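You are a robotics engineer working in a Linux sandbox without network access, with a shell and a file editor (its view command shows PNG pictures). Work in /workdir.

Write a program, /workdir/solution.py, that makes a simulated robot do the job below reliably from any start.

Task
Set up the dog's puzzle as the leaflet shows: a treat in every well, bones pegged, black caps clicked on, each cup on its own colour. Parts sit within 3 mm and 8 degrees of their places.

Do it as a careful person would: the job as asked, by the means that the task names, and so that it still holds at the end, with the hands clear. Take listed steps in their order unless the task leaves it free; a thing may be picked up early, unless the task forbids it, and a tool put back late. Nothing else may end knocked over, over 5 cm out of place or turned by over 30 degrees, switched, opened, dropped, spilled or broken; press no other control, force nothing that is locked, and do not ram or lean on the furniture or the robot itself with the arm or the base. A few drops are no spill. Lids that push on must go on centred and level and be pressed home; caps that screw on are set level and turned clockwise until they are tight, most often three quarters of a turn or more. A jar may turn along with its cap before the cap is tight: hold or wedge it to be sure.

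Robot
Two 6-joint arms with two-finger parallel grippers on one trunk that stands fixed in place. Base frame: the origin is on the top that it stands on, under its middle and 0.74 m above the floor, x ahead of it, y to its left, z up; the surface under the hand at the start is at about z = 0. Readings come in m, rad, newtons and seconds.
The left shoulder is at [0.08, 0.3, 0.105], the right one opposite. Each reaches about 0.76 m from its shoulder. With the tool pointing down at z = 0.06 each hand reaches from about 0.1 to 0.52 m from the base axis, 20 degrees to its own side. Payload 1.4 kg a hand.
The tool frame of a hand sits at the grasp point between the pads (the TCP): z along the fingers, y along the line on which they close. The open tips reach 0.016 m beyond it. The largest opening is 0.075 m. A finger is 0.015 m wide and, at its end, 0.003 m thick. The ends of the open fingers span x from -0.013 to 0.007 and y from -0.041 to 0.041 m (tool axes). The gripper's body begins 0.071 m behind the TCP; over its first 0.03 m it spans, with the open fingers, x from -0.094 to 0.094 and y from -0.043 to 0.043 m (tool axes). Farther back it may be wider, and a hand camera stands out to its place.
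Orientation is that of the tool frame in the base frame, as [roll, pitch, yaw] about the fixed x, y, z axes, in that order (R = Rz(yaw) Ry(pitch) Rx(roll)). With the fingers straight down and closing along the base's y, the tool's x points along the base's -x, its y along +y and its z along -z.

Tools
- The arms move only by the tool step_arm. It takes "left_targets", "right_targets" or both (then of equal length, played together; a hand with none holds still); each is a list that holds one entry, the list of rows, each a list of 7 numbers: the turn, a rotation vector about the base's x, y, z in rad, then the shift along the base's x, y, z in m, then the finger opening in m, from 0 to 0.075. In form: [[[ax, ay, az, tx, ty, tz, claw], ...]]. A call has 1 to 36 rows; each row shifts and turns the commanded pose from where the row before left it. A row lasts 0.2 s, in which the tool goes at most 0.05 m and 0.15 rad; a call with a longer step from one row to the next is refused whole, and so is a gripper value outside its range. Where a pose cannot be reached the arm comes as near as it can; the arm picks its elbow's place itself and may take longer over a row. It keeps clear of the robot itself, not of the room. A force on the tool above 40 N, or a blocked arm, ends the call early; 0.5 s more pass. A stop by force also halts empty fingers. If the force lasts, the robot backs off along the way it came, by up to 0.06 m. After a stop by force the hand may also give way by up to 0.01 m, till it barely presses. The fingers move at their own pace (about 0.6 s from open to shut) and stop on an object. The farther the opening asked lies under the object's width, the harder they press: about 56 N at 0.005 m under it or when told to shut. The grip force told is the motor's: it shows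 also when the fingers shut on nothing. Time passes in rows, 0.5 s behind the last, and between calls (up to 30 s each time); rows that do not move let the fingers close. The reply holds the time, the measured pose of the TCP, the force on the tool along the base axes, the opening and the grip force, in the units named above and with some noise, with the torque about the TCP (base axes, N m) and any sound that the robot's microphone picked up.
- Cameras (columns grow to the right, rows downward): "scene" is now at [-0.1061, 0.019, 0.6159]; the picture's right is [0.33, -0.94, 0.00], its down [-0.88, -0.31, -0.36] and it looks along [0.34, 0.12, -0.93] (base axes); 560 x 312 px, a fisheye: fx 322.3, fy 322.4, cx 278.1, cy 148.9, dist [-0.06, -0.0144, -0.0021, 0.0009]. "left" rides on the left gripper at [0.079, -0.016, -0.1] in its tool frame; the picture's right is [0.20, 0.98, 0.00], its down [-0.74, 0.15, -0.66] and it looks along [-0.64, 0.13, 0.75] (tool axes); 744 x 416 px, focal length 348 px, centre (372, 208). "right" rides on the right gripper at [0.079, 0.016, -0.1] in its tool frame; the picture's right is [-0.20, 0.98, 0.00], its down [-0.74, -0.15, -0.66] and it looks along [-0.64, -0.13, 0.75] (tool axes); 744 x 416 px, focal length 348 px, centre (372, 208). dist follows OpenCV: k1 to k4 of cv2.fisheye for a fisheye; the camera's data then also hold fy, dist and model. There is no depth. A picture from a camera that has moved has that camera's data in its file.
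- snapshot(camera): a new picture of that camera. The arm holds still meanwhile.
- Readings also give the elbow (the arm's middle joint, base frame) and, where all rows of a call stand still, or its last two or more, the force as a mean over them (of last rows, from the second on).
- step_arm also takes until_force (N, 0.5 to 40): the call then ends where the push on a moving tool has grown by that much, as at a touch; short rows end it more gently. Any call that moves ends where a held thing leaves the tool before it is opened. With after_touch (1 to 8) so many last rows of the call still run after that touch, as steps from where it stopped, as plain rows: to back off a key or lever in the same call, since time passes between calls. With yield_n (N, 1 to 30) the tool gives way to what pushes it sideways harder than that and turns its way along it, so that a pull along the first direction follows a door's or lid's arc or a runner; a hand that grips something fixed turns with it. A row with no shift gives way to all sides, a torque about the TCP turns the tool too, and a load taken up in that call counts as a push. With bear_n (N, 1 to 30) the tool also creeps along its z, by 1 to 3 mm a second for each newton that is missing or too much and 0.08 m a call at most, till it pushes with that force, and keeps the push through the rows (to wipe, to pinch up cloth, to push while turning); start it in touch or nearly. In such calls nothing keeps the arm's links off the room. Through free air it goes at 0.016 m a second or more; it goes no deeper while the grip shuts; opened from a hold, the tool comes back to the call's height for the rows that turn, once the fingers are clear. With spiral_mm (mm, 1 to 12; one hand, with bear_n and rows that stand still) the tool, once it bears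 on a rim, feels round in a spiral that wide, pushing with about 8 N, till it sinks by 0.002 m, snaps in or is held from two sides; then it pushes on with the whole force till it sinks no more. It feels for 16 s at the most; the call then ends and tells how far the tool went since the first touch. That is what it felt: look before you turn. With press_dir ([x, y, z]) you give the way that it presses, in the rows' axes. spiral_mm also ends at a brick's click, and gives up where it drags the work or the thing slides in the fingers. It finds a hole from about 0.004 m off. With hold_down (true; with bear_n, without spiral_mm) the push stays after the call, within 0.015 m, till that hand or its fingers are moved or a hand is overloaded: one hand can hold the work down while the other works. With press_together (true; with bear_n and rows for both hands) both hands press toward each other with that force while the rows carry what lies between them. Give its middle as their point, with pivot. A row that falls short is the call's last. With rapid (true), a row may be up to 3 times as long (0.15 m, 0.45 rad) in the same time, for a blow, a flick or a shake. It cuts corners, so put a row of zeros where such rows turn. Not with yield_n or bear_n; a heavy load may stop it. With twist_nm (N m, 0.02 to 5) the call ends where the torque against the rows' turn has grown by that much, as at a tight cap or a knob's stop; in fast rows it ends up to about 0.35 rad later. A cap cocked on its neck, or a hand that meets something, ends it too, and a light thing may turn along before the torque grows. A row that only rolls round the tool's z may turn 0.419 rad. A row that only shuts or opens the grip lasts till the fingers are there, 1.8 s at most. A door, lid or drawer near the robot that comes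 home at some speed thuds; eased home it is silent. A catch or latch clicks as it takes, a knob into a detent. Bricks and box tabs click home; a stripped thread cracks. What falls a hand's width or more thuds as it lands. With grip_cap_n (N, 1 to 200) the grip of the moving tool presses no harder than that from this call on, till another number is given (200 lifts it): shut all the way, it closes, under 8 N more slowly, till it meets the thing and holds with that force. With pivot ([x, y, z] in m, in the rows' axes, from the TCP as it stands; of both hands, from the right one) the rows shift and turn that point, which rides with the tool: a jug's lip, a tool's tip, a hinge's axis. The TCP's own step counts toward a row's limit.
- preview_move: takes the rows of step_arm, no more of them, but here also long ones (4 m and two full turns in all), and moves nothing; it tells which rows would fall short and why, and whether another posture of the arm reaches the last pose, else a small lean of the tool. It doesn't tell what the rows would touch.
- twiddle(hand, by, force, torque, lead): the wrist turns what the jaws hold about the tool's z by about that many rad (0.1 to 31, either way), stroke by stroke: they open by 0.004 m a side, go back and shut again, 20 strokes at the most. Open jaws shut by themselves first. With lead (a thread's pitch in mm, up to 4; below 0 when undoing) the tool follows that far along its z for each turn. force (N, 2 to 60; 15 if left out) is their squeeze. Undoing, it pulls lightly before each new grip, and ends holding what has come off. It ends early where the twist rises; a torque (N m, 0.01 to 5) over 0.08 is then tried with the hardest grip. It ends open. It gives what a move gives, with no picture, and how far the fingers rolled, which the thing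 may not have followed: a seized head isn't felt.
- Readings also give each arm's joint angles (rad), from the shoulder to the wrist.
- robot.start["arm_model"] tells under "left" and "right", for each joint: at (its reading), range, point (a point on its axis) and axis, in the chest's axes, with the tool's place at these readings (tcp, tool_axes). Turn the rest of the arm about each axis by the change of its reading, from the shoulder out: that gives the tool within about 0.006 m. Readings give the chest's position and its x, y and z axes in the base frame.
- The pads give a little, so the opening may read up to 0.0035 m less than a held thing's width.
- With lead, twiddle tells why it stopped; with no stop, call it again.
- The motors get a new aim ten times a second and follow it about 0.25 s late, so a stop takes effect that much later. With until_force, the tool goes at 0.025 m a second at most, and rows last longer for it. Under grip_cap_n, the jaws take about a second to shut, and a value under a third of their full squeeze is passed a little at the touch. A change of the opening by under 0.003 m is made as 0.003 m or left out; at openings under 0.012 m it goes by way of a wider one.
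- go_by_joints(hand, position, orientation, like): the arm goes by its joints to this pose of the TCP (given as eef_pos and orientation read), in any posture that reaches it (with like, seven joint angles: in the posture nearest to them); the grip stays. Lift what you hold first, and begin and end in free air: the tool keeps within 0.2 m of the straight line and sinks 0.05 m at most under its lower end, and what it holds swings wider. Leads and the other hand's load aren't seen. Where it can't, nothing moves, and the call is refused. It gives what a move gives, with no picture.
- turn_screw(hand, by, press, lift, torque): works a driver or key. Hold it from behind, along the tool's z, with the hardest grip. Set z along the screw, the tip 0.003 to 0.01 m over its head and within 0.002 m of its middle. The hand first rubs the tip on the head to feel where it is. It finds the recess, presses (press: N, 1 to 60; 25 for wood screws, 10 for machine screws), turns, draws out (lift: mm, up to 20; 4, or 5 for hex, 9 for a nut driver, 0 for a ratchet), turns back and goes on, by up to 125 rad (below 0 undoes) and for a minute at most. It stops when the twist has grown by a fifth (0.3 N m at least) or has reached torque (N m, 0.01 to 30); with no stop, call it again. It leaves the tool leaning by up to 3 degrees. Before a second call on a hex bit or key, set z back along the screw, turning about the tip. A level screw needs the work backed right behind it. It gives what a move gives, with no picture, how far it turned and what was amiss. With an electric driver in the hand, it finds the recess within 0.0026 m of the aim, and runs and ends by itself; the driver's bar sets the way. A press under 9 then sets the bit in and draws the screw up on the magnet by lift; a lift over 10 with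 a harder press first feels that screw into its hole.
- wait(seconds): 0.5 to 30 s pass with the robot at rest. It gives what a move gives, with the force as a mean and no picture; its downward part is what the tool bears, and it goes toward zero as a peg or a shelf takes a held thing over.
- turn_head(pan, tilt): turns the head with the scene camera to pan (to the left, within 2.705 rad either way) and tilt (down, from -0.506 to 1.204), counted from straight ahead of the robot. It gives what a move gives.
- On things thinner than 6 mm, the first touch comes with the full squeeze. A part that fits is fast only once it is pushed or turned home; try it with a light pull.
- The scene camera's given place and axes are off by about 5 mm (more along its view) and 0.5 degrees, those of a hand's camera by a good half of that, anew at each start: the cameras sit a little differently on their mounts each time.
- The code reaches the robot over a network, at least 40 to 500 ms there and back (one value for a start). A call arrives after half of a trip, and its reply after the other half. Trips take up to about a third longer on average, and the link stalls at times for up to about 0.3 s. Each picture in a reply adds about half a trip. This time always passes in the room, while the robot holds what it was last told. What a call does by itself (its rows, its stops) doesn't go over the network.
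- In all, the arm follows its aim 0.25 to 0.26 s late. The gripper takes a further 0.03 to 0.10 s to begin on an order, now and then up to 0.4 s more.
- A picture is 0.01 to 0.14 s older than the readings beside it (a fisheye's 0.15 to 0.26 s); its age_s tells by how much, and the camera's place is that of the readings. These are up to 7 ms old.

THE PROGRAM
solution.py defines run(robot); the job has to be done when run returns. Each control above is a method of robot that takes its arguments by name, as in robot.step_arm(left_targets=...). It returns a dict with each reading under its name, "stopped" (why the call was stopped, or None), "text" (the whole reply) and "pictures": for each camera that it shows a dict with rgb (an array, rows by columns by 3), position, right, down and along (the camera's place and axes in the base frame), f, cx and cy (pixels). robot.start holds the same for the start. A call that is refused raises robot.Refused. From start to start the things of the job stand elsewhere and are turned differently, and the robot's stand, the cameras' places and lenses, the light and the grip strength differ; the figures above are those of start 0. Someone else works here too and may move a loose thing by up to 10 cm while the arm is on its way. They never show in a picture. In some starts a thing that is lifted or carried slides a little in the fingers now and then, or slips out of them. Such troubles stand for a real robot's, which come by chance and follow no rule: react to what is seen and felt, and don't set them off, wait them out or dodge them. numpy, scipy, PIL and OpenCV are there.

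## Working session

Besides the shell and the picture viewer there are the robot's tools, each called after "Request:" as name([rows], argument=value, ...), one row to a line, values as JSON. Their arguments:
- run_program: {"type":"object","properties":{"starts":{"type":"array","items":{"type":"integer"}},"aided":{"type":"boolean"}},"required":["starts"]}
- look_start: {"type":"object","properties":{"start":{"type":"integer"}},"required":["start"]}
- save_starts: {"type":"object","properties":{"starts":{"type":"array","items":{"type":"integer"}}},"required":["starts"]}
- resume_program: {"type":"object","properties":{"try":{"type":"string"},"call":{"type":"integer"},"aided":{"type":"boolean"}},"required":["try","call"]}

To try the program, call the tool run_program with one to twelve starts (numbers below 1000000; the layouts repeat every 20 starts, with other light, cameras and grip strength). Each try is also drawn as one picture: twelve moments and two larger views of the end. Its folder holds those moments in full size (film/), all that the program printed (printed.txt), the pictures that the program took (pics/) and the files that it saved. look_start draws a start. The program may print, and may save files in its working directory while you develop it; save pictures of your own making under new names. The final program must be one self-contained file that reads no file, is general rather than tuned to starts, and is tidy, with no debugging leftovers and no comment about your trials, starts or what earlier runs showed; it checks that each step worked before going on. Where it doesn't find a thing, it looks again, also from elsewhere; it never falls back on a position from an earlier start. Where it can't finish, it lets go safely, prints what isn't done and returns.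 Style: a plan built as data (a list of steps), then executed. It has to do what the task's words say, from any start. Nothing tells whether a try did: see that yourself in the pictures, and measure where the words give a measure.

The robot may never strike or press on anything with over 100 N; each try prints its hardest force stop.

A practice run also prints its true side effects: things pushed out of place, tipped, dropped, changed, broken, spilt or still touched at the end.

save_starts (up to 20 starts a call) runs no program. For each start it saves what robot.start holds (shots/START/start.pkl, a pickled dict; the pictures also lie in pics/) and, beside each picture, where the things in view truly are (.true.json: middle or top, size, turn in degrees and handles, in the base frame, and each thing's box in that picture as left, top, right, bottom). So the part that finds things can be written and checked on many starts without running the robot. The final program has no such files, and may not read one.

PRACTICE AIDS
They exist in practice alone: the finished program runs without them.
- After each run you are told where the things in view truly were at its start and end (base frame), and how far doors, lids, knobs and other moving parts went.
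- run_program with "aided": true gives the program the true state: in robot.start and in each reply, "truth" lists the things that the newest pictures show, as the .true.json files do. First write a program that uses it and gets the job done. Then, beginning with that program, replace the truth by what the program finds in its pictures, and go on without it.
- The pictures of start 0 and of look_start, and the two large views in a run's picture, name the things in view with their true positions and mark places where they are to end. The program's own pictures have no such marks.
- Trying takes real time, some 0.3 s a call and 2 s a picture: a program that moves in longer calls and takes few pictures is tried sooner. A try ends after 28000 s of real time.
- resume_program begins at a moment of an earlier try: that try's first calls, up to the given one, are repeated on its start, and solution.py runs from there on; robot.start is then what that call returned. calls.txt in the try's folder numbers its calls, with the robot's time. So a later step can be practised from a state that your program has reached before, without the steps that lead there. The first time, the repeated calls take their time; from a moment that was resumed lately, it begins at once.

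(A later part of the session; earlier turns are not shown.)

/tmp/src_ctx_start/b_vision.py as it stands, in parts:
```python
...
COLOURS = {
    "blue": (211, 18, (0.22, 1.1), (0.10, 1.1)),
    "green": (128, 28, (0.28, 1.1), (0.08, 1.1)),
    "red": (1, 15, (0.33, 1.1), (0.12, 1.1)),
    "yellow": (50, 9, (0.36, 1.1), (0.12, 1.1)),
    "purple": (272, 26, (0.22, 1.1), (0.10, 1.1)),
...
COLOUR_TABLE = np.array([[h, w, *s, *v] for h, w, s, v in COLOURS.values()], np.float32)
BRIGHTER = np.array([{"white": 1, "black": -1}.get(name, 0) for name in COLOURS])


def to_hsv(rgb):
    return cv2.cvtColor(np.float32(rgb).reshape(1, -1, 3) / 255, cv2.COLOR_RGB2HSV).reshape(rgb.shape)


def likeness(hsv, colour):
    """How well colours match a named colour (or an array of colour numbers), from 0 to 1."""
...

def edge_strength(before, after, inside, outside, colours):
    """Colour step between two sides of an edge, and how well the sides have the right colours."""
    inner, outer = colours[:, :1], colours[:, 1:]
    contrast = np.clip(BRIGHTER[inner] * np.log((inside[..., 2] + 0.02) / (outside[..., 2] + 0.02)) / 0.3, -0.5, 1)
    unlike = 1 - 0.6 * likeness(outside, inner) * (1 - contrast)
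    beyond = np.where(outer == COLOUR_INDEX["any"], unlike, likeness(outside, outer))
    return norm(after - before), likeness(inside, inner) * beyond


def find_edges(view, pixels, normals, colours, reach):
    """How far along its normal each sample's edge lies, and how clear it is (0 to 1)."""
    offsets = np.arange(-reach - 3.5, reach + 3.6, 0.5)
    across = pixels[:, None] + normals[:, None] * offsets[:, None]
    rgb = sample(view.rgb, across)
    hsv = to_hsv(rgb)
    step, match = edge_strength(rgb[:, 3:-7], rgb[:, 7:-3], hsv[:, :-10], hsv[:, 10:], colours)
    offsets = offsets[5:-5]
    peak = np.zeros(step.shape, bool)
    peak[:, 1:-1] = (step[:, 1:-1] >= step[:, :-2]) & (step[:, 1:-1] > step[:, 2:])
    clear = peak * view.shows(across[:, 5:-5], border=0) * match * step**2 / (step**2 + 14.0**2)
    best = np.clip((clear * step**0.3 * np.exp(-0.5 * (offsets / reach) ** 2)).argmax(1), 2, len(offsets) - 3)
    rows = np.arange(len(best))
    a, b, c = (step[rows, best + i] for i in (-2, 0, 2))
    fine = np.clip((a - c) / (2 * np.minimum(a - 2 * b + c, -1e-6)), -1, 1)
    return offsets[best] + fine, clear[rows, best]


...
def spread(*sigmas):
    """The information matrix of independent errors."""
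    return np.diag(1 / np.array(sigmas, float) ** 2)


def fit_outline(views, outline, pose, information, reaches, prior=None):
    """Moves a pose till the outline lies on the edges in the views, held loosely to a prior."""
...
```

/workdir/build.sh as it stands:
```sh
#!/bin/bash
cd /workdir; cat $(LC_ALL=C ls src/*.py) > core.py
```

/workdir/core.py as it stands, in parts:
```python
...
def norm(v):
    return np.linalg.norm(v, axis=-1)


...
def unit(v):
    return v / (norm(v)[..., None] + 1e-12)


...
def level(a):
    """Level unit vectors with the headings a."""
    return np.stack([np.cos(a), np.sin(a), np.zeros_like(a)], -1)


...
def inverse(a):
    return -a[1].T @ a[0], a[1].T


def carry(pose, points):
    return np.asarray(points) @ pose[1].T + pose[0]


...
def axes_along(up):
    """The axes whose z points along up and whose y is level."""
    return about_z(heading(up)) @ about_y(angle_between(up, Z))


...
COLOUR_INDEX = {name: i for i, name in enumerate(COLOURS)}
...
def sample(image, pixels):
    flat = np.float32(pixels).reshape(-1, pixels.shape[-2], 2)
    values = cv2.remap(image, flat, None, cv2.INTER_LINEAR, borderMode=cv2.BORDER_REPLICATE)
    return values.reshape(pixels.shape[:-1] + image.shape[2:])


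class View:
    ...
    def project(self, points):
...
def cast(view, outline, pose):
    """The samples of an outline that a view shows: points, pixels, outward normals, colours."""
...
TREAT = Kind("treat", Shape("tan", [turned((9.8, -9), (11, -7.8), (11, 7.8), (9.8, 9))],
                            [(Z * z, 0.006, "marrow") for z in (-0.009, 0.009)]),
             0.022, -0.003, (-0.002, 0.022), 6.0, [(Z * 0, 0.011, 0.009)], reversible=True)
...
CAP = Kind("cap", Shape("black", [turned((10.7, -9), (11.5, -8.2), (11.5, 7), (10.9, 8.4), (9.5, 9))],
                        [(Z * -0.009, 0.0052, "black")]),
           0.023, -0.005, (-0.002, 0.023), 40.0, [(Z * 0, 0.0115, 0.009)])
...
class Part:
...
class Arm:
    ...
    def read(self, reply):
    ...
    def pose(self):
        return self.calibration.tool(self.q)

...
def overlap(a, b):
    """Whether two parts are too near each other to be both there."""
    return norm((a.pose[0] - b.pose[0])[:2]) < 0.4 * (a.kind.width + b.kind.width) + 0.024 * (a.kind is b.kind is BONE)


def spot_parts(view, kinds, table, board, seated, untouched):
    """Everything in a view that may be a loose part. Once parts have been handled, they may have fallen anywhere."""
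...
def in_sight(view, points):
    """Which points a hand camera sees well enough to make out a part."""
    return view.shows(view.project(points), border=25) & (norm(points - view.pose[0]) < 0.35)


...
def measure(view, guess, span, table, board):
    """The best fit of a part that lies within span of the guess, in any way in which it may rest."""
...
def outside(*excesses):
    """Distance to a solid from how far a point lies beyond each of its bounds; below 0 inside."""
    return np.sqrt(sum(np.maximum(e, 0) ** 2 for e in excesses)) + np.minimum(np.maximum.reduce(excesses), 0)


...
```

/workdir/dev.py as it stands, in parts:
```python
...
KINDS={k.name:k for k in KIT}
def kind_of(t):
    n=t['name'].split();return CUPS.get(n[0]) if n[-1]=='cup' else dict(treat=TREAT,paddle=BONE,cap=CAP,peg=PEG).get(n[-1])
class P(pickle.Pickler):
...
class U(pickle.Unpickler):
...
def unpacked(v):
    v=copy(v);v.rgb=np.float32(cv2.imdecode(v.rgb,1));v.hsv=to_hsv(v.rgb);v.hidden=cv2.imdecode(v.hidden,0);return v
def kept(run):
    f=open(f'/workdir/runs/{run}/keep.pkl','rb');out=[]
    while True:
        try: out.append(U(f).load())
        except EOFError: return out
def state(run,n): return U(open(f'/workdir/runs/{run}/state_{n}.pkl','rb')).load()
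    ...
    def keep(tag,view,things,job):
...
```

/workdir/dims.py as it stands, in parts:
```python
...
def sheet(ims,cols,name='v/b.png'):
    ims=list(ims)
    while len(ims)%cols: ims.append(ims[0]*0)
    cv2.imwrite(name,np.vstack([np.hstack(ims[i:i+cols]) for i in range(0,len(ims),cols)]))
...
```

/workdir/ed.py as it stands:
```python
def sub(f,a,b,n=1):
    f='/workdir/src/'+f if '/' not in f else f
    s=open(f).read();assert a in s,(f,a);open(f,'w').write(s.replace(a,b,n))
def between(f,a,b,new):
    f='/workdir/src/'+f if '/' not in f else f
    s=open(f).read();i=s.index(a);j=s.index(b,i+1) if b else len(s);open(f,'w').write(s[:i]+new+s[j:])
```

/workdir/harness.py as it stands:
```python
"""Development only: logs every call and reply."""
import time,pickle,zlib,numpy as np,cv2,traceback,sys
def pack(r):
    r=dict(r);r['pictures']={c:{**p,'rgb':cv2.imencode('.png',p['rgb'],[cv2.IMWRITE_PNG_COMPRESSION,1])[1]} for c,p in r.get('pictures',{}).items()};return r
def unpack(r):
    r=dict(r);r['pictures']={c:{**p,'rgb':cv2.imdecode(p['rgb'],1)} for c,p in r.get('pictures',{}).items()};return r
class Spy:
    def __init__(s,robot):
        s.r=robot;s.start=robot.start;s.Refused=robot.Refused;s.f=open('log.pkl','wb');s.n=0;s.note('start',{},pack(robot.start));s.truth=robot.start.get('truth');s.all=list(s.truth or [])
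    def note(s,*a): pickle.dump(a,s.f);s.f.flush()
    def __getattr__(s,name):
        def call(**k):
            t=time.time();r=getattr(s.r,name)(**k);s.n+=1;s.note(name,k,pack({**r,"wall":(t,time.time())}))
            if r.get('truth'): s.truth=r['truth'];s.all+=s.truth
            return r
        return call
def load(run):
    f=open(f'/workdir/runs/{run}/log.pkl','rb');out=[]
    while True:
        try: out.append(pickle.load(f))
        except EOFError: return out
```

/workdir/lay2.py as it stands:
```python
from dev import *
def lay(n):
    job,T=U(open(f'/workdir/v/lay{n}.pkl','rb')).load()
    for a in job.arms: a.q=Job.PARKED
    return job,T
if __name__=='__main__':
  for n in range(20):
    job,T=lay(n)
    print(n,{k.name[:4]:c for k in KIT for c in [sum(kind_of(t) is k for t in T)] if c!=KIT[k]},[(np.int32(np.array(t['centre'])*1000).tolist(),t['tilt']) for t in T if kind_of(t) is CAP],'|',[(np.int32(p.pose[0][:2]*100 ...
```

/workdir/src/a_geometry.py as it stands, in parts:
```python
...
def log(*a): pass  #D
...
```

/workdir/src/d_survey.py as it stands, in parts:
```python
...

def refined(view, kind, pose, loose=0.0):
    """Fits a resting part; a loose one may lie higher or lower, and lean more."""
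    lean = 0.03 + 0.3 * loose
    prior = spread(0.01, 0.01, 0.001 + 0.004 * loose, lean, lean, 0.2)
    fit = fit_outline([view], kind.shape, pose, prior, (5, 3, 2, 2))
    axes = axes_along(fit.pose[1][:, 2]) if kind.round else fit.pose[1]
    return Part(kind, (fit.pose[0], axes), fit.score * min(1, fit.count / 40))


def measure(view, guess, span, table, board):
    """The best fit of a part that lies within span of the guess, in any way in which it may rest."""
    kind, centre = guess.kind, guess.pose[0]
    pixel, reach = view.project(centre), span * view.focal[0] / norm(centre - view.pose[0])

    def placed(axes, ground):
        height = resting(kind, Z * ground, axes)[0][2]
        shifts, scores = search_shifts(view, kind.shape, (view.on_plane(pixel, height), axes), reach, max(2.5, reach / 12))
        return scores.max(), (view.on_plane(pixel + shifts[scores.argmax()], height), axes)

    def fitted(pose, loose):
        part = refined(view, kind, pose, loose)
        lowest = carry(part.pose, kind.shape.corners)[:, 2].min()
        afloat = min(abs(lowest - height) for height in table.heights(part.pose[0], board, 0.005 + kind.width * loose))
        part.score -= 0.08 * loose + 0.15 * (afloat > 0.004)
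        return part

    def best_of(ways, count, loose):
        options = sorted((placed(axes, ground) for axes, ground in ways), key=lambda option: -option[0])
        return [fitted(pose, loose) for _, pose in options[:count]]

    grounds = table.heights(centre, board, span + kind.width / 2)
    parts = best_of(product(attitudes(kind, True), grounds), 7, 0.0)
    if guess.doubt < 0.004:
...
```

View /workdir/v/b1.png

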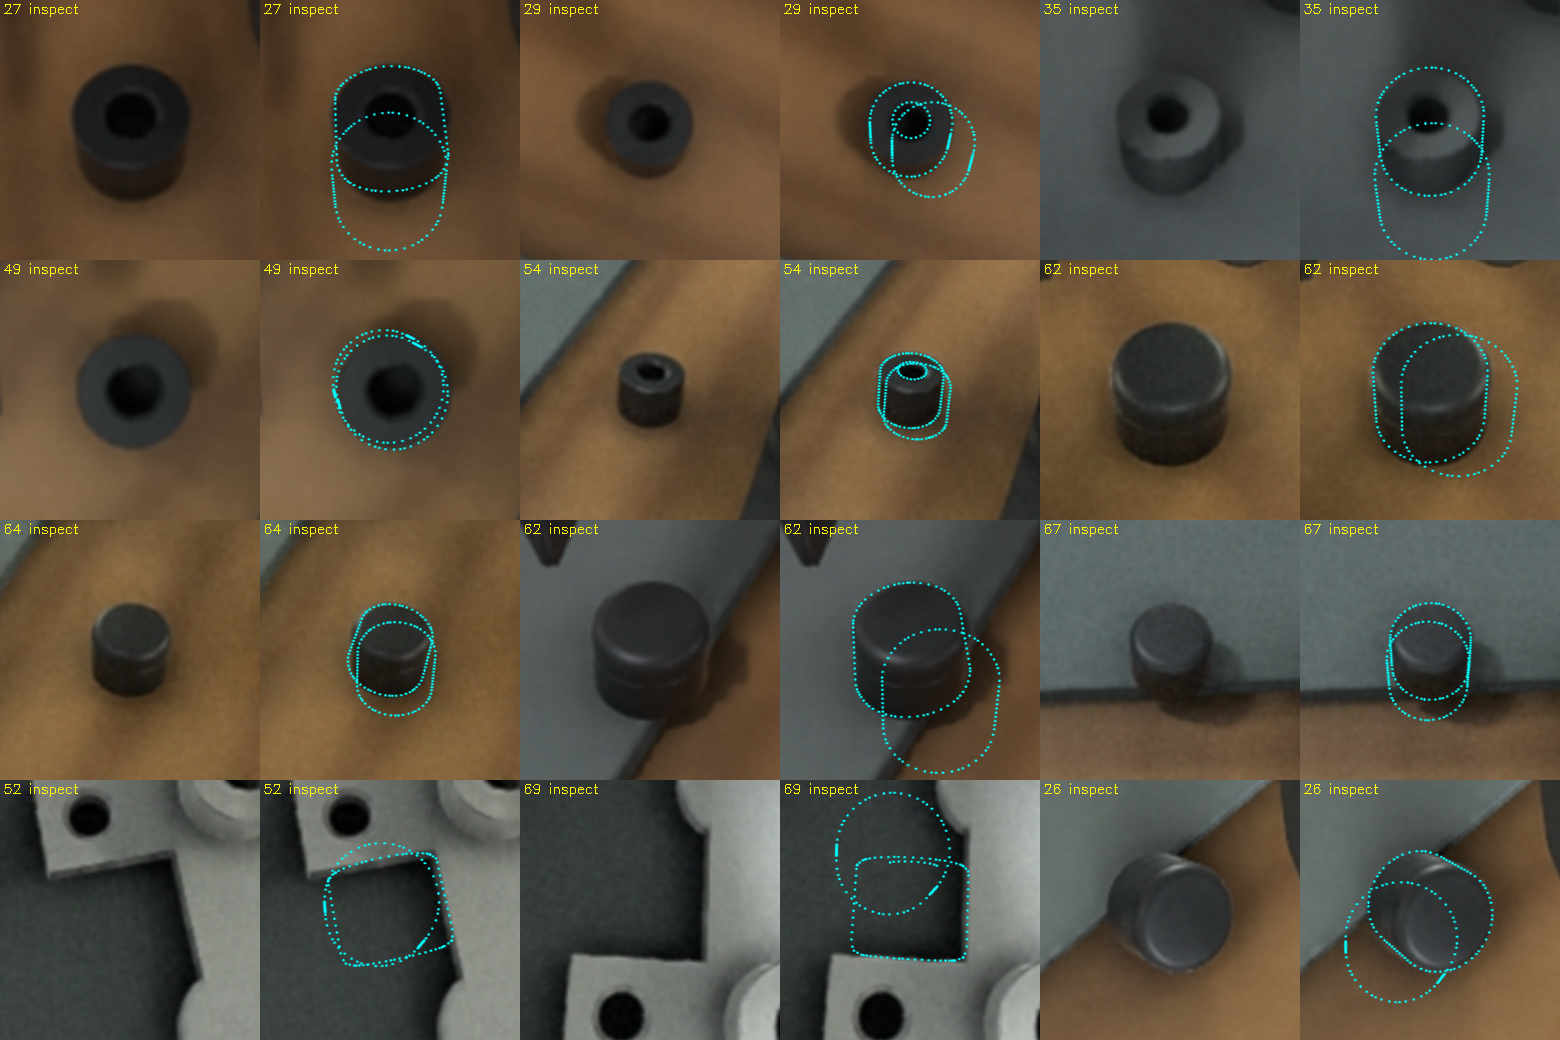

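View /workdir/v/b.png

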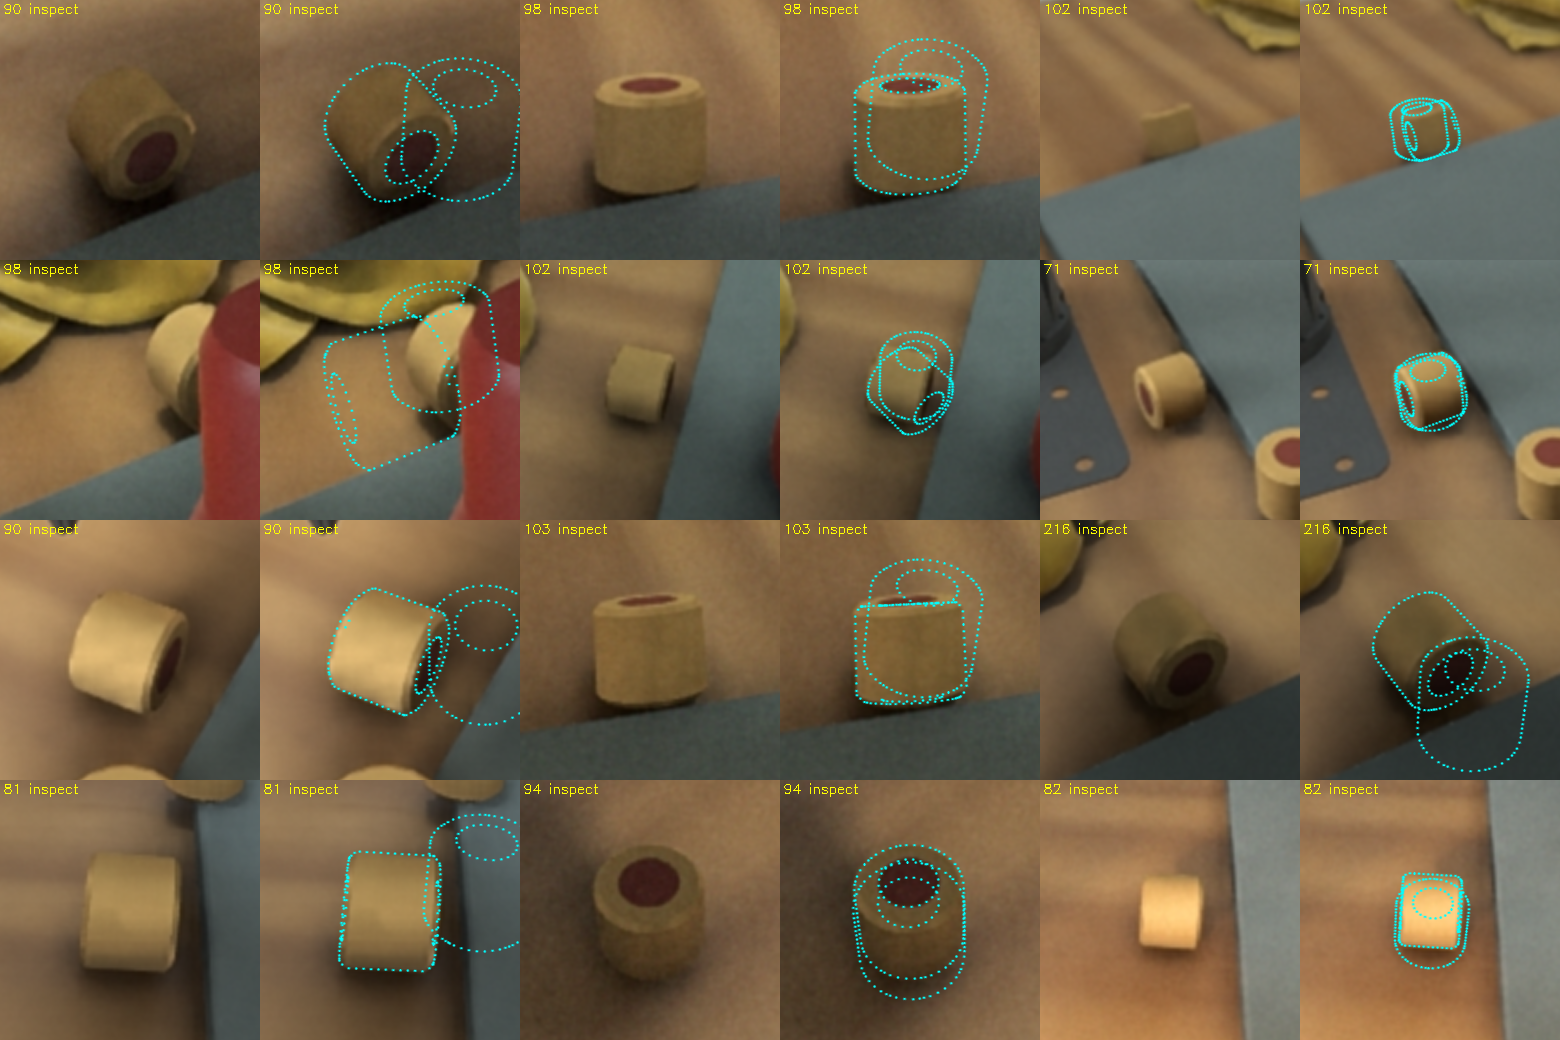

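```bash
cd /workdir && cat > ds.py <<'E'
"""builds v/ds.pkl: (run,n,kind,guess,label) cases for measure"""
from dev import *
import glob
rng=np.random.default_rng(1);cases=[]
def tableof(run):
    if run.startswith('019'): return state(run,0).table
    n=sorted(int(f.split('_')[-1][:-4]) for f in glob.glob(f'runs/{run}/state_*.pkl'))
    return None
from lay2 import lay
for d in sorted(glob.glob('runs/019_*')):
    run=d[5:];job=state(run,0);T0=pickle.load(open(d+'/truth.pkl','rb'))
    b=job.board[0];off=b-[.306,round((b[1]+.03)/.05)*.05-.03,b[2]]
    for k in kept(run):
        if k[0] not in('inspect','survey') or k[2].fisheye is not None: continue
        v=unpacked(k[2]);T={(t['name'],round(t['centre'][0],2),round(t['centre'][1],2)):t for t in T0+(k[4] or [])}.values()
        out=[]
        treats=[t for t in T if kind_of(t) is TREAT]
        for t in treats:
            c=np.array(t['centre'])+off
            if in_sight(v,c) and (c[2]<.017 or rng.random()<.12): out.append((Part(TREAT,(c+rng.normal(size=3)*[.004,.004,.002],np.eye(3))),dict(centre=c,tilt=t['tilt'],yaw=t['yaw'])))
        sp=[p for p in spot_parts(v,[TREAT,CAP],job.table,job.board,[],True) if in_sight(v,p.pose[0])]
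        for p in [p for p in sp if p.kind is TREAT and min(norm((p.pose[0]-off-t['centre'])[:2]) for t in treats)>.045][:1]: out.append((p,None))
        if k[0]=='inspect' and k[3][1].kind is CAP: out.append((k[3][1],'cap'))
        for p in [p for p in sp if p.kind is CAP and p.score>.3 and not(k[0]=='inspect' and overlap(p,k[3][1]))][:2]: out.append((p,'cap'))
        cases+=[(run,k[1],k[2],g,l) for g,l in out]
    print(run,off*1000,len(cases),flush=True)
P(open('v/ds.pkl','wb')).dump(cases)
import collections;print(collections.Counter((c[3].kind.name,type(c[4]).__name__) for c in cases))
E
time python3 ds.py
```

```text
019_start1 [2.2 3.1 0. ] 74
019_start10 [-1.6 -0.6  0. ] 138
019_start11 [ 7.8 -1.1  0. ] 218
019_start13 [-52.8  -0.3   0. ] 267
019_start14 [-46.5  -4.5   0. ] 332
019_start15 [-49.1  -5.3   0. ] 416
019_start18 [2.2 9.2 0. ] 519
019_start19 [10.2  5.8  0. ] 617
019_start3 [-0.8 -0.1  0. ] 645
019_start5 [-2.2  3.9  0. ] 726
019_start6 [ 2.3 10.2  0. ] 905
019_start9 [-5.2  5.2  0. ] 989
Counter({('cap', 'str'): 577, ('treat', 'NoneType'): 265, ('treat', 'dict'): 147})
real	1m8.219s
user	1m3.660s
sys	0m5.638s
```

```bash
cd /workdir && sed -i 's/off=b-\[.306,/off=b-[round((b[0]-.306)\/.05)*.05+.306,/' ds.py && python3 ds.py | tail -1 && cat > ev.py <<'E'
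"""ev.py kind : runs measure over the data set -> v/ev_kind.pkl"""
from dev import *
import multiprocessing as mp
cv2.setNumThreads(1)
C=U(open('v/ds.pkl','rb')).load();J={}
def one(i):
    run,n,v,g,l=C[i]
    job=J.get(run) or J.setdefault(run,state(run,0))
    f=measure(unpacked(v),g,.006+1.5*g.doubt,job.table,job.board)
    return i,f.pose,f.score
def sel(kind):
    idx=[i for i,c in enumerate(C) if c[3].kind.name==kind]
    if kind=='treat': idx=[i for i in idx if C[i][4] or i%2]
    if kind=='cap' and os.path.exists('v/capsel.pkl'): idx=pickle.load(open('v/capsel.pkl','rb'))
    return idx
if __name__=='__main__':
    with mp.Pool(2) as p: R=p.map(one,sel(sys.argv[1]),8)
    pickle.dump(R,open(f'v/ev_{sys.argv[1]}.pkl','wb'))
E
export OMP_NUM_THREADS=1 OPENBLAS_NUM_THREADS=1; time python3 ev.py treat; time python3 ev.py cap
```

```text
Counter({('cap', 'str'): 577, ('treat', 'NoneType'): 264, ('treat', 'dict'): 148})
real	0m27.353s
user	0m52.675s
sys	0m1.002s

real	0m56.369s
user	1m49.532s
sys	0m1.920s
```

```bash
cd /workdir && cat > ev2.py <<'E'
"""ev2.py kind lo hi [skip]: sheet of results with scores in a range"""
from dev import *
import kv
from dims import sheet
C=U(open('v/ds.pkl','rb')).load()
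kind=sys.argv[1];R=pickle.load(open(f'v/ev_{kind}.pkl','rb'));K=KINDS[kind]
def tile(i,pose,s,size=130):
    im=kv.tile(('',i,C[i][2],[Part(K,pose)],None,None),size)
    cv2.putText(im,'%d t%d'%(s*100,np.degrees(Part(K,pose).tilt)),(3,size-4),0,.45,(0,255,255),1);return im
if kind=='treat':
    pos=[];neg=[]
    for i,pose,s in R:
        l=C[i][4]
        if l:
            t=np.degrees(Part(K,pose).tilt);t=min(t,180-t);e=norm((pose[0]-l['centre'])[:2])
            pos.append((i,pose,s,abs(t-min(l['tilt'],180-l['tilt']))<15 and e<.012,l['centre'][2]<.017))
        else: neg.append((i,pose,s))
    for name,S in (('wood ok',[p for p in pos if p[3] and p[4]]),('mat ok',[p for p in pos if p[3] and not p[4]]),('wrong',[p for p in pos if not p[3]]),('neg',neg)):
        print(name,len(S),np.int32(100*np.percentile([p[2] for p in S],[0,5,10,25,50,75,90,95,100])))
    S=sorted([p for p in pos if not p[3]],key=lambda p:-p[2])[:24]+sorted([p for p in pos if p[3]],key=lambda p:p[2])[:24]+sorted(neg,key=lambda p:-p[2])[:24]
    sheet([tile(*p[:3]) for p in S],12)
else:
    S=sorted(R,key=lambda r:-r[2]);a=int(sys.argv[2]);kv.DOTS=len(sys.argv)<4
    sheet([tile(*p) for p in S[a:a+96]],12)
E
python3 ev2.py treat; cp v/b.png v/b1.png; python3 ev2.py cap 0 nodots
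```

```text
wood ok 113 [12 19 23 34 42 49 56 61 65]
mat ok 26 [58 60 64 70 76 81 83 85 85]
wrong 9 [10 11 12 14 20 24 35 49 63]
neg 125 [ 0  0  2  6 12 15 21 22 28]
```

View /workdir/v/b1.png

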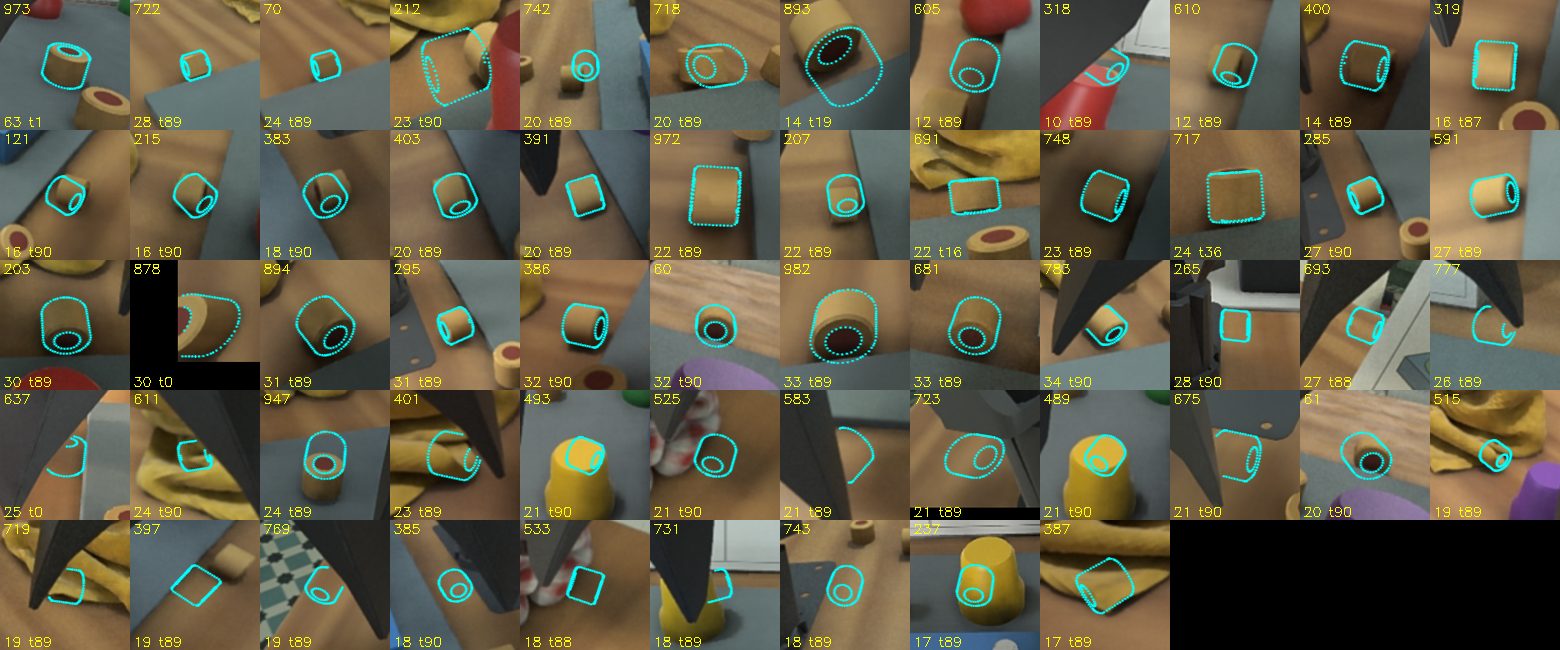

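View /workdir/v/b.png

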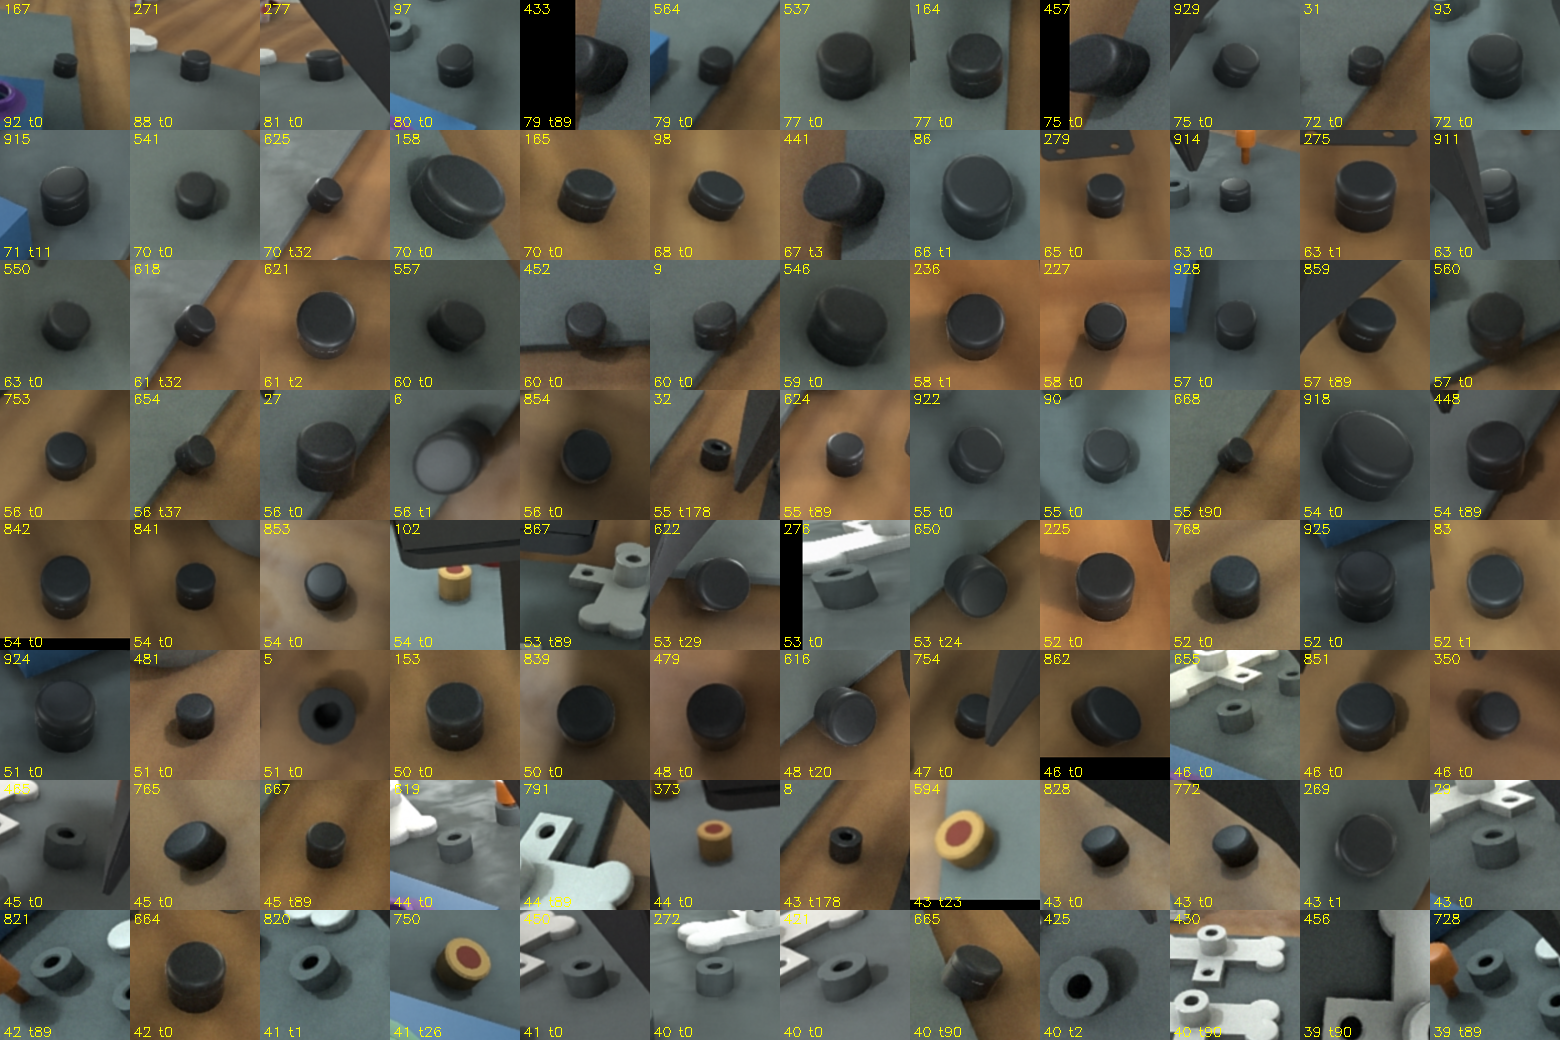

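```bash
cd /workdir && cat > t7.py <<'E'
from dev import *
import kv
from dims import sheet
C=U(open('v/ds.pkl','rb')).load();R={r[0]:r for r in pickle.load(open('v/ev_cap.pkl','rb'))}
T=[]
for i in map(int,sys.argv[1:]):
    _,pose,s=R[i];T.append(kv.tile(('',i,C[i][2],[Part(CAP,pose)],None,None),260));print(i,C[i][:2],pose[0],s,C[i][3].pose[0],C[i][3].score)
sheet(T,6)
E
python3 t7.py 102 373 594 750 867 276 433 859 624 448 667 665
```

```text
102 ('019_start10', 39) [0.26 0.04 0.02] 0.5406960598359976 [0.25 0.02 0.02] 0.5825992
373 ('019_start15', 42) [0.19 0.   0.02] 0.4401891480364854 [ 0.18 -0.01  0.02] 0.71148616
594 ('019_start19', 103) [0.24 0.3  0.01] 0.43890610790187684 [0.24 0.29 0.02] 0.6717031
750 ('019_start6', 72) [0.29 0.45 0.02] 0.4122188774968074 [0.28 0.44 0.02] 0.8941247
867 ('019_start6', 196) [ 0.37 -0.06  0.02] 0.5388675869005133 [ 0.37 -0.05  0.02] 0.421891
276 ('019_start14', 50) [ 0.27 -0.25  0.02] 0.5328344907988648 [ 0.25 -0.24  0.02] 0.42168587
433 ('019_start18', 52) [ 0.19 -0.15  0.02] 0.7967926795317194 [ 0.2  -0.16  0.02] 0.819277
859 ('019_start6', 192) [0.12 0.11 0.01] 0.574126800000666 [0.13 0.12 0.01] 0.47960854
624 ('019_start3', 54) [ 0.13 -0.19  0.01] 0.5559585021926768 [ 0.12 -0.18  0.01] 0.828787
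448 ('019_start18', 62) [ 0.19 -0.15  0.02] 0.5478017090863283 [ 0.18 -0.14  0.02] 0.72507983
667 ('019_start5', 64) [ 0.12 -0.17  0.01] 0.45178391423035474 [ 0.12 -0.17  0.01] 0.8478662
665 ('019_start5', 62) [ 0.17 -0.27  0.01] 0.4045747295777426 [ 0.17 -0.25  0.02] 0.89327145
```

View /workdir/v/b.png

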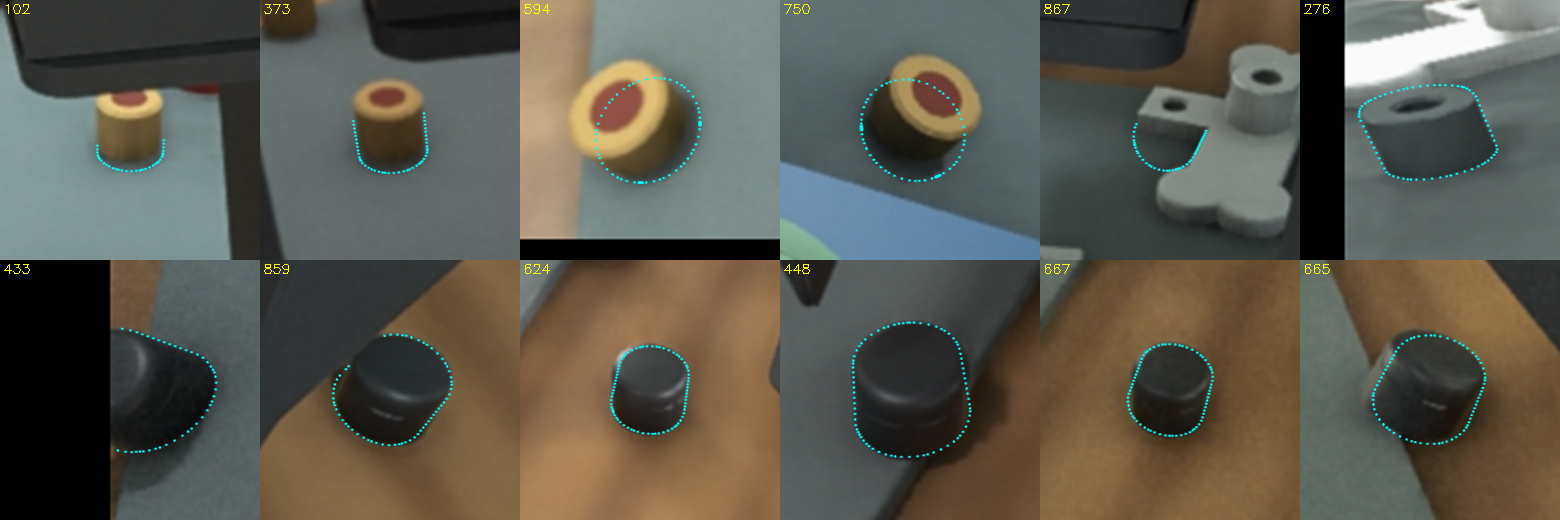

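```bash
cd /workdir && cat > t8.py <<'E'
from dev import *
C=U(open('v/ds.pkl','rb')).load()
def feats(v,K,pose):
    pts,px,nr,col=cast(v,K.shape,pose);o=col[:,1]==COLOUR_INDEX['any'];px=px[o];nr=nr[o];c=v.project(pose[0])
    if len(px)<10: return None
    ins=np.vstack([c+(px-c)*f for f in(.6,.8)]);out=np.vstack([c+(px-c)*f for f in(1.3,1.6)])
    a,b=sample(v.hsv,ins),sample(v.hsv,out);w=b[:,1]>.25
    return [*(np.median(a,0)*[1,100,100]),*(np.median(b[w] if w.sum()>10 else b,0)*[1,100,100])]
R=pickle.load(open('v/ev_treat.pkl','rb'));F=[]
for i,pose,s in R:
    l=C[i][4]
    if l and l['centre'][2]<.017 and s>.2:
        f=feats(unpacked(C[i][2]),TREAT,pose);F.append([*f,f[0]-f[3],f[1]-f[4],f[2]/f[5]*100])
print(np.percentile(F,[0,3,10,50,90,97,100],axis=0))
# cap labels
L={}
for i,pose,s in pickle.load(open('v/ev_cap.pkl','rb')):
    run=C[i][0]
    if run not in L: L[run]=sorted([p for p in state(run,0).loose if p.kind is CAP],key=lambda p:-p.score)[:2];print(run,[(np.int32(p.pose[0]*1000).tolist(),round(float(p.score),2)) for p in L[run]])
pickle.dump({r:[p.pose[0] for p in L[r]] for r in L},open('v/caps.pkl','wb'))
F=[];keep=[]
for n,(i,pose,s) in enumerate(pickle.load(open('v/ev_cap.pkl','rb'))):
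    d=min(norm((C[i][3].pose[0]-p.pose[0])[:2]) for p in L[C[i][0]])
    if d<.03 or s>.2: keep.append(i)
    if d<.03 and s>.4: f=feats(unpacked(C[i][2]),CAP,pose);F.append([*f,f[1]*f[2]/100,f[2]/f[5]*100])
print(np.percentile(F,[0,3,10,50,90,97,100],axis=0),len(keep));pickle.dump(keep,open('v/capsel.pkl','wb'))
E
python3 t8.py
```

```text
[[ 32.4  42.7  24.5  26.6  30.5  18.8  -4.9 -11.6  50.1]
 [ 33.5  47.8  30.9  27.5  32.3  25.8   1.8  -2.4  60.8]
 [ 34.3  49.8  35.1  29.   36.9  31.    2.6   2.2  77.7]
 [ 37.1  52.7  49.5  32.4  45.3  46.5   4.8   8.  104.8]
 [ 39.1  57.1  62.2  34.6  49.8  59.1   7.4  16.1 152.8]
 [ 40.1  59.   71.6  35.6  59.1  64.7   8.   18.2 165.2]
 [ 41.1  59.7  93.9  42.5  62.9  66.7   9.2  24.3 172.1]]
019_start1 [([140, -287, 9], 0.92), ([180, -202, 18], 0.81)]
019_start10 [([243, -409, 18], 0.93), ([87, -454, 9], 0.9)]
019_start11 [([89, -482, 9], 0.89), ([194, -435, 18], 0.85)]
019_start13 [([52, -517, 9], 0.93), ([34, -445, 9], 0.9)]
019_start14 [([60, -160, 9], 0.8), ([186, -335, 18], 0.7)]
019_start15 [([83, -541, 9], 0.93), ([70, -462, 9], 0.89)]
019_start18 [([64, -71, 9], 0.81), ([180, -142, 18], 0.73)]
019_start19 [([265, -399, 18], 0.9), ([188, -224, 18], 0.79)]
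019_start3 [([121, -177, 9], 0.83), ([162, -240, 18], 0.75)]
019_start5 [([121, -167, 9], 0.85), ([160, -254, 18], 0.78)]
019_start6 [([117, 103, 9], 0.89), ([85, 46, 9], 0.87)]
019_start9 [([208, -186, 17], 0.78), ([196, -278, 17], 0.74)]
[[ 37.6   3.6  10.3  27.7   9.8  23.2   0.5  25.1]
 [ 50.5   4.   11.5  28.1  10.1  25.7   0.7  28.5]
 [ 86.8   6.3  13.2  29.   14.   27.3   1.1  31. ]
 [180.   10.7  17.6  34.   46.7  41.1   1.8  45.5]
 [193.4  15.4  21.6 180.   51.4  50.6   2.7  62.2]
 [195.9  18.3  25.7 185.2  58.7  52.5   3.5  70.1]
 [206.2  21.9  27.1 208.4  61.   59.    3.9  78.4]] 391
```

```bash
cd /workdir && cp -r src /tmp/src_ctx2 && python3 - <<'E'
from ed import *
sub('b_vision.py' if 'BRIGHTER = ' in open('src/b_vision.py').read() else 'a_geometry.py','''BRIGHTER = np.array([{"white": 1, "black": -1}.get(name, 0) for name in COLOURS])
''','''# By how much a part differs in hue, saturation and log brightness from a ground of a like colour.
CONTRAST = np.array([{"white": (np.inf, np.inf, 0.3), "black": (np.inf, np.inf, -0.3), "tan": (6, 0.2, np.inf)}
                     .get(name, (np.inf,) * 3) for name in COLOURS], np.float32)
CLEAR_STEP = np.array([{"tan": 8, "black": 10}.get(name, 14) for name in COLOURS], np.float32)
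''')
f='b_vision.py' if 'def edge_strength' in open('src/b_vision.py').read() else 'a_geometry.py'
sub(f,'''def edge_strength(before''','''def contrast(inside, outside, colour):
    """How clearly a colour differs from its ground in the way that a part of a named colour does; at most 1."""
    change = inside - outside
    change[..., 2] = np.log((inside[..., 2] + 0.02) / (outside[..., 2] + 0.02))
    return np.clip((change / CONTRAST[colour]).sum(-1), -0.5, 1)


def edge_strength(before''')
sub(f,'''    contrast = np.clip(BRIGHTER[inner] * np.log((inside[..., 2] + 0.02) / (outside[..., 2] + 0.02)) / 0.3, -0.5, 1)
    unlike = 1 - 0.6 * likeness(outside, inner) * (1 - contrast)
''','''    unlike = 1 - 0.6 * likeness(outside, inner) * (1 - contrast(inside, outside, inner))
''')
sub(f,'(step**2 + 14.0**2)','(step**2 + CLEAR_STEP[colours[:, :1]] ** 2)')
E
grep -n "^# -----" src/*.py | head -20; ./build.sh; export OMP_NUM_THREADS=1 OPENBLAS_NUM_THREADS=1; python3 ev.py treat; python3 ev2.py treat
```

```text
src/a_geometry.py:17:# ---------------------------------------------------------------------------------- geometry
src/a_geometry.py:118:# -------------------------------------------------------------------------------- kinematics
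src/b_vision.py:1:# ------------------------------------------------------------------------ pictures and colours
src/b_vision.py:107:# ------------------------------------------------------------------------------ outline fitting
src/b_vision.py:251:# ------------------------------------------------------------------------- the board and the hand
src/bb_shapes.py:1:# ----------------------------------------------------------------------------------- the parts
src/c_arm.py:1:# ----------------------------------------------------------------------------------- the arms
src/d_survey.py:1:# ------------------------------------------------------------------------------ looking around
src/d_survey.py:307:# --------------------------------------------------------------------------------- looking closely
src/e_room.py:1:# ------------------------------------------------------------------------------- keeping clear
src/f_moves.py:3:# --------------------------------------------------------------------------- grasps and routes
src/g_job.py:3:# ------------------------------------------------------------------------------------ the plan
src/g_job.py:36:# ------------------------------------------------------------------------------------- the job
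wood ok 114 [20 41 45 57 66 74 78 80 83]
mat ok 26 [66 73 74 81 84 88 89 90 91]
wrong 8 [12 16 20 29 33 41 56 62 69]
neg 125 [ 0  1  3  8 15 20 26 28 34]
```

```bash
cd /workdir && python3 - <<'E'
from ed import *
between('b_vision.py','def contrast(inside','def find_edges','''def stands_out(inside, outside, colour, strict=0.6):
    """How well a colour passes for that of a part which stands out from its ground, from 0 to 1."""
    change = inside - outside
    change[..., 2] = np.log((inside[..., 2] + 0.02) / (outside[..., 2] + 0.02))
    contrast = np.clip((change / CONTRAST[colour]).sum(-1), -0.5, 1)
    return likeness(inside, colour) * np.maximum(1 - strict * likeness(outside, colour) * (1 - contrast), 0)


def edge_strength(before, after, inside, outside, colours):
    """Colour step between two sides of an edge, and how well the sides have the right colours."""
    inner, outer = colours[:, :1], colours[:, 1:]
    match = np.where(outer == COLOUR_INDEX["any"], stands_out(inside, outside, inner), likeness(inside, inner) * likeness(outside, outer))
    return norm(after - before), match


''')
between('d_survey.py','def refined(','def measure(','''def refined(view, kind, pose, loose=0.0):
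    """Fits a resting part; a loose one may lie higher or lower, and lean more."""
    lean = 0.03 + 0.3 * loose
    prior = spread(0.01, 0.01, 0.001 + 0.004 * loose, lean, lean, 0.2)
    fit = fit_outline([view], kind.shape, pose, prior, (5, 3, 2, 2))
    part = Part(kind, (fit.pose[0], axes_along(fit.pose[1][:, 2]) if kind.round else fit.pose[1]))
    shown = fit.count / len(kind.shape(carry(inverse(fit.pose), view.pose[0])))
    part.score = fit.score * min(1, shown / 0.7)
    if kind in (TREAT, CAP):
        part.score += face_evidence(view, part) * min(1, part.score / 0.3)
    return part


def face_evidence(view, part):
    """What a treat's or a cap's colour, and the dark core or bore in the end that is seen, add to the score of its fit."""
    def median(points):
        return np.median(sample(view.rgb, points[None])[0], 0)

    circle, middle = level(np.arange(24) * np.pi / 12), view.project(part.pose[0])
    size = 0.011 * view.focal[0] / norm(part.pose[0] - view.pose[0])
    body, ground = (to_hsv(median(middle + circle[:, :2] * size * scale)) for scale in (0.7, 1.8))
    colour = COLOUR_INDEX[part.kind.shape.colour]
    evidence = 0.3 * (stands_out(body, ground, colour, 1.0) - 0.8)
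    facing = unit(carry(inverse(part.pose), view.pose[0]))[2]
    core, face = (median(view.project(carry(part.pose, circle * radius + Z * np.sign(facing) * part.kind.half))) for radius in (0.0025, 0.008))
    dark = np.clip((np.log((face[1] + 6) / (core[1] + 6)) - 0.25) / 0.2, -1, 1) * np.clip((abs(facing) - 0.15) / 0.25, 0, 1)
    if part.kind is CAP and facing > 0:
        return evidence - 0.4 * max(dark, 0)
    return evidence + 0.15 * dark - 0.5 * max(dark, 0) * (1 - stands_out(to_hsv(face), ground, colour, 1.0)) * (part.kind is CAP)


''')
E
cat > ev3.py <<'E'
from dev import *
import kv
from dims import sheet
C=U(open('v/ds.pkl','rb')).load();R=pickle.load(open('v/ev_cap.pkl','rb'));L=pickle.load(open('v/caps.pkl','rb'))
TILT={('019_start1',0):180,('019_start15',0):180,('019_start3',1):33,('019_start5',1):33}
def tile(i,pose,s,size=130):
    im=kv.tile(('',i,C[i][2],[Part(CAP,pose)],None,None),size)
    cv2.putText(im,'%d t%d'%(s*100,np.degrees(Part(CAP,pose).tilt)),(3,size-4),0,.45,(0,255,255),1);return im
ok,wrong,neg=[],[],[]
for i,pose,s in R:
    run=C[i][0];d=[norm((pose[0]-p)[:2]) for p in L[run]];g=min(norm((C[i][3].pose[0]-p)[:2]) for p in L[run]);j=int(np.argmin(d))
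    if min(d)<.022: (ok if abs(np.degrees(Part(CAP,pose).tilt)-TILT.get((run,j),0))<16 else wrong).append((i,pose,s))
    else: neg.append((i,pose,s))
for name,S in (('ok',ok),('wrong',wrong),('neg',neg)): print(name,len(S),np.int32(100*np.percentile([p[2] for p in S],[0,5,10,25,50,75,90,95,100])))
kv.DOTS=len(sys.argv)<2
sheet([tile(*p) for p in sorted(wrong,key=lambda p:-p[2])[:24]+sorted(ok,key=lambda p:p[2])[:24]+sorted(neg,key=lambda p:-p[2])[:24]],12)
E
./build.sh; export OMP_NUM_THREADS=1 OPENBLAS_NUM_THREADS=1; python3 ev.py treat; python3 ev2.py treat; cp v/b.png v/b1.png; python3 ev.py cap; python3 ev3.py
```

```text
wood ok 116 [ 17  40  49  61  78  88  98  99 104]
mat ok 26 [ 57  72  74  80  96 105 108 111 112]
wrong 6 [ 2  7 12 22 23 31 61 75 89]
neg 125 [ 0  0  0  2  6 15 24 29 52]
ok 68 [ 33  50  51  59  66  75  83  89 100]
wrong 10 [ 3  3  3 35 51 63 65 65 65]
neg 313 [ 0  4  4  5 21 36 43 46 85]
```

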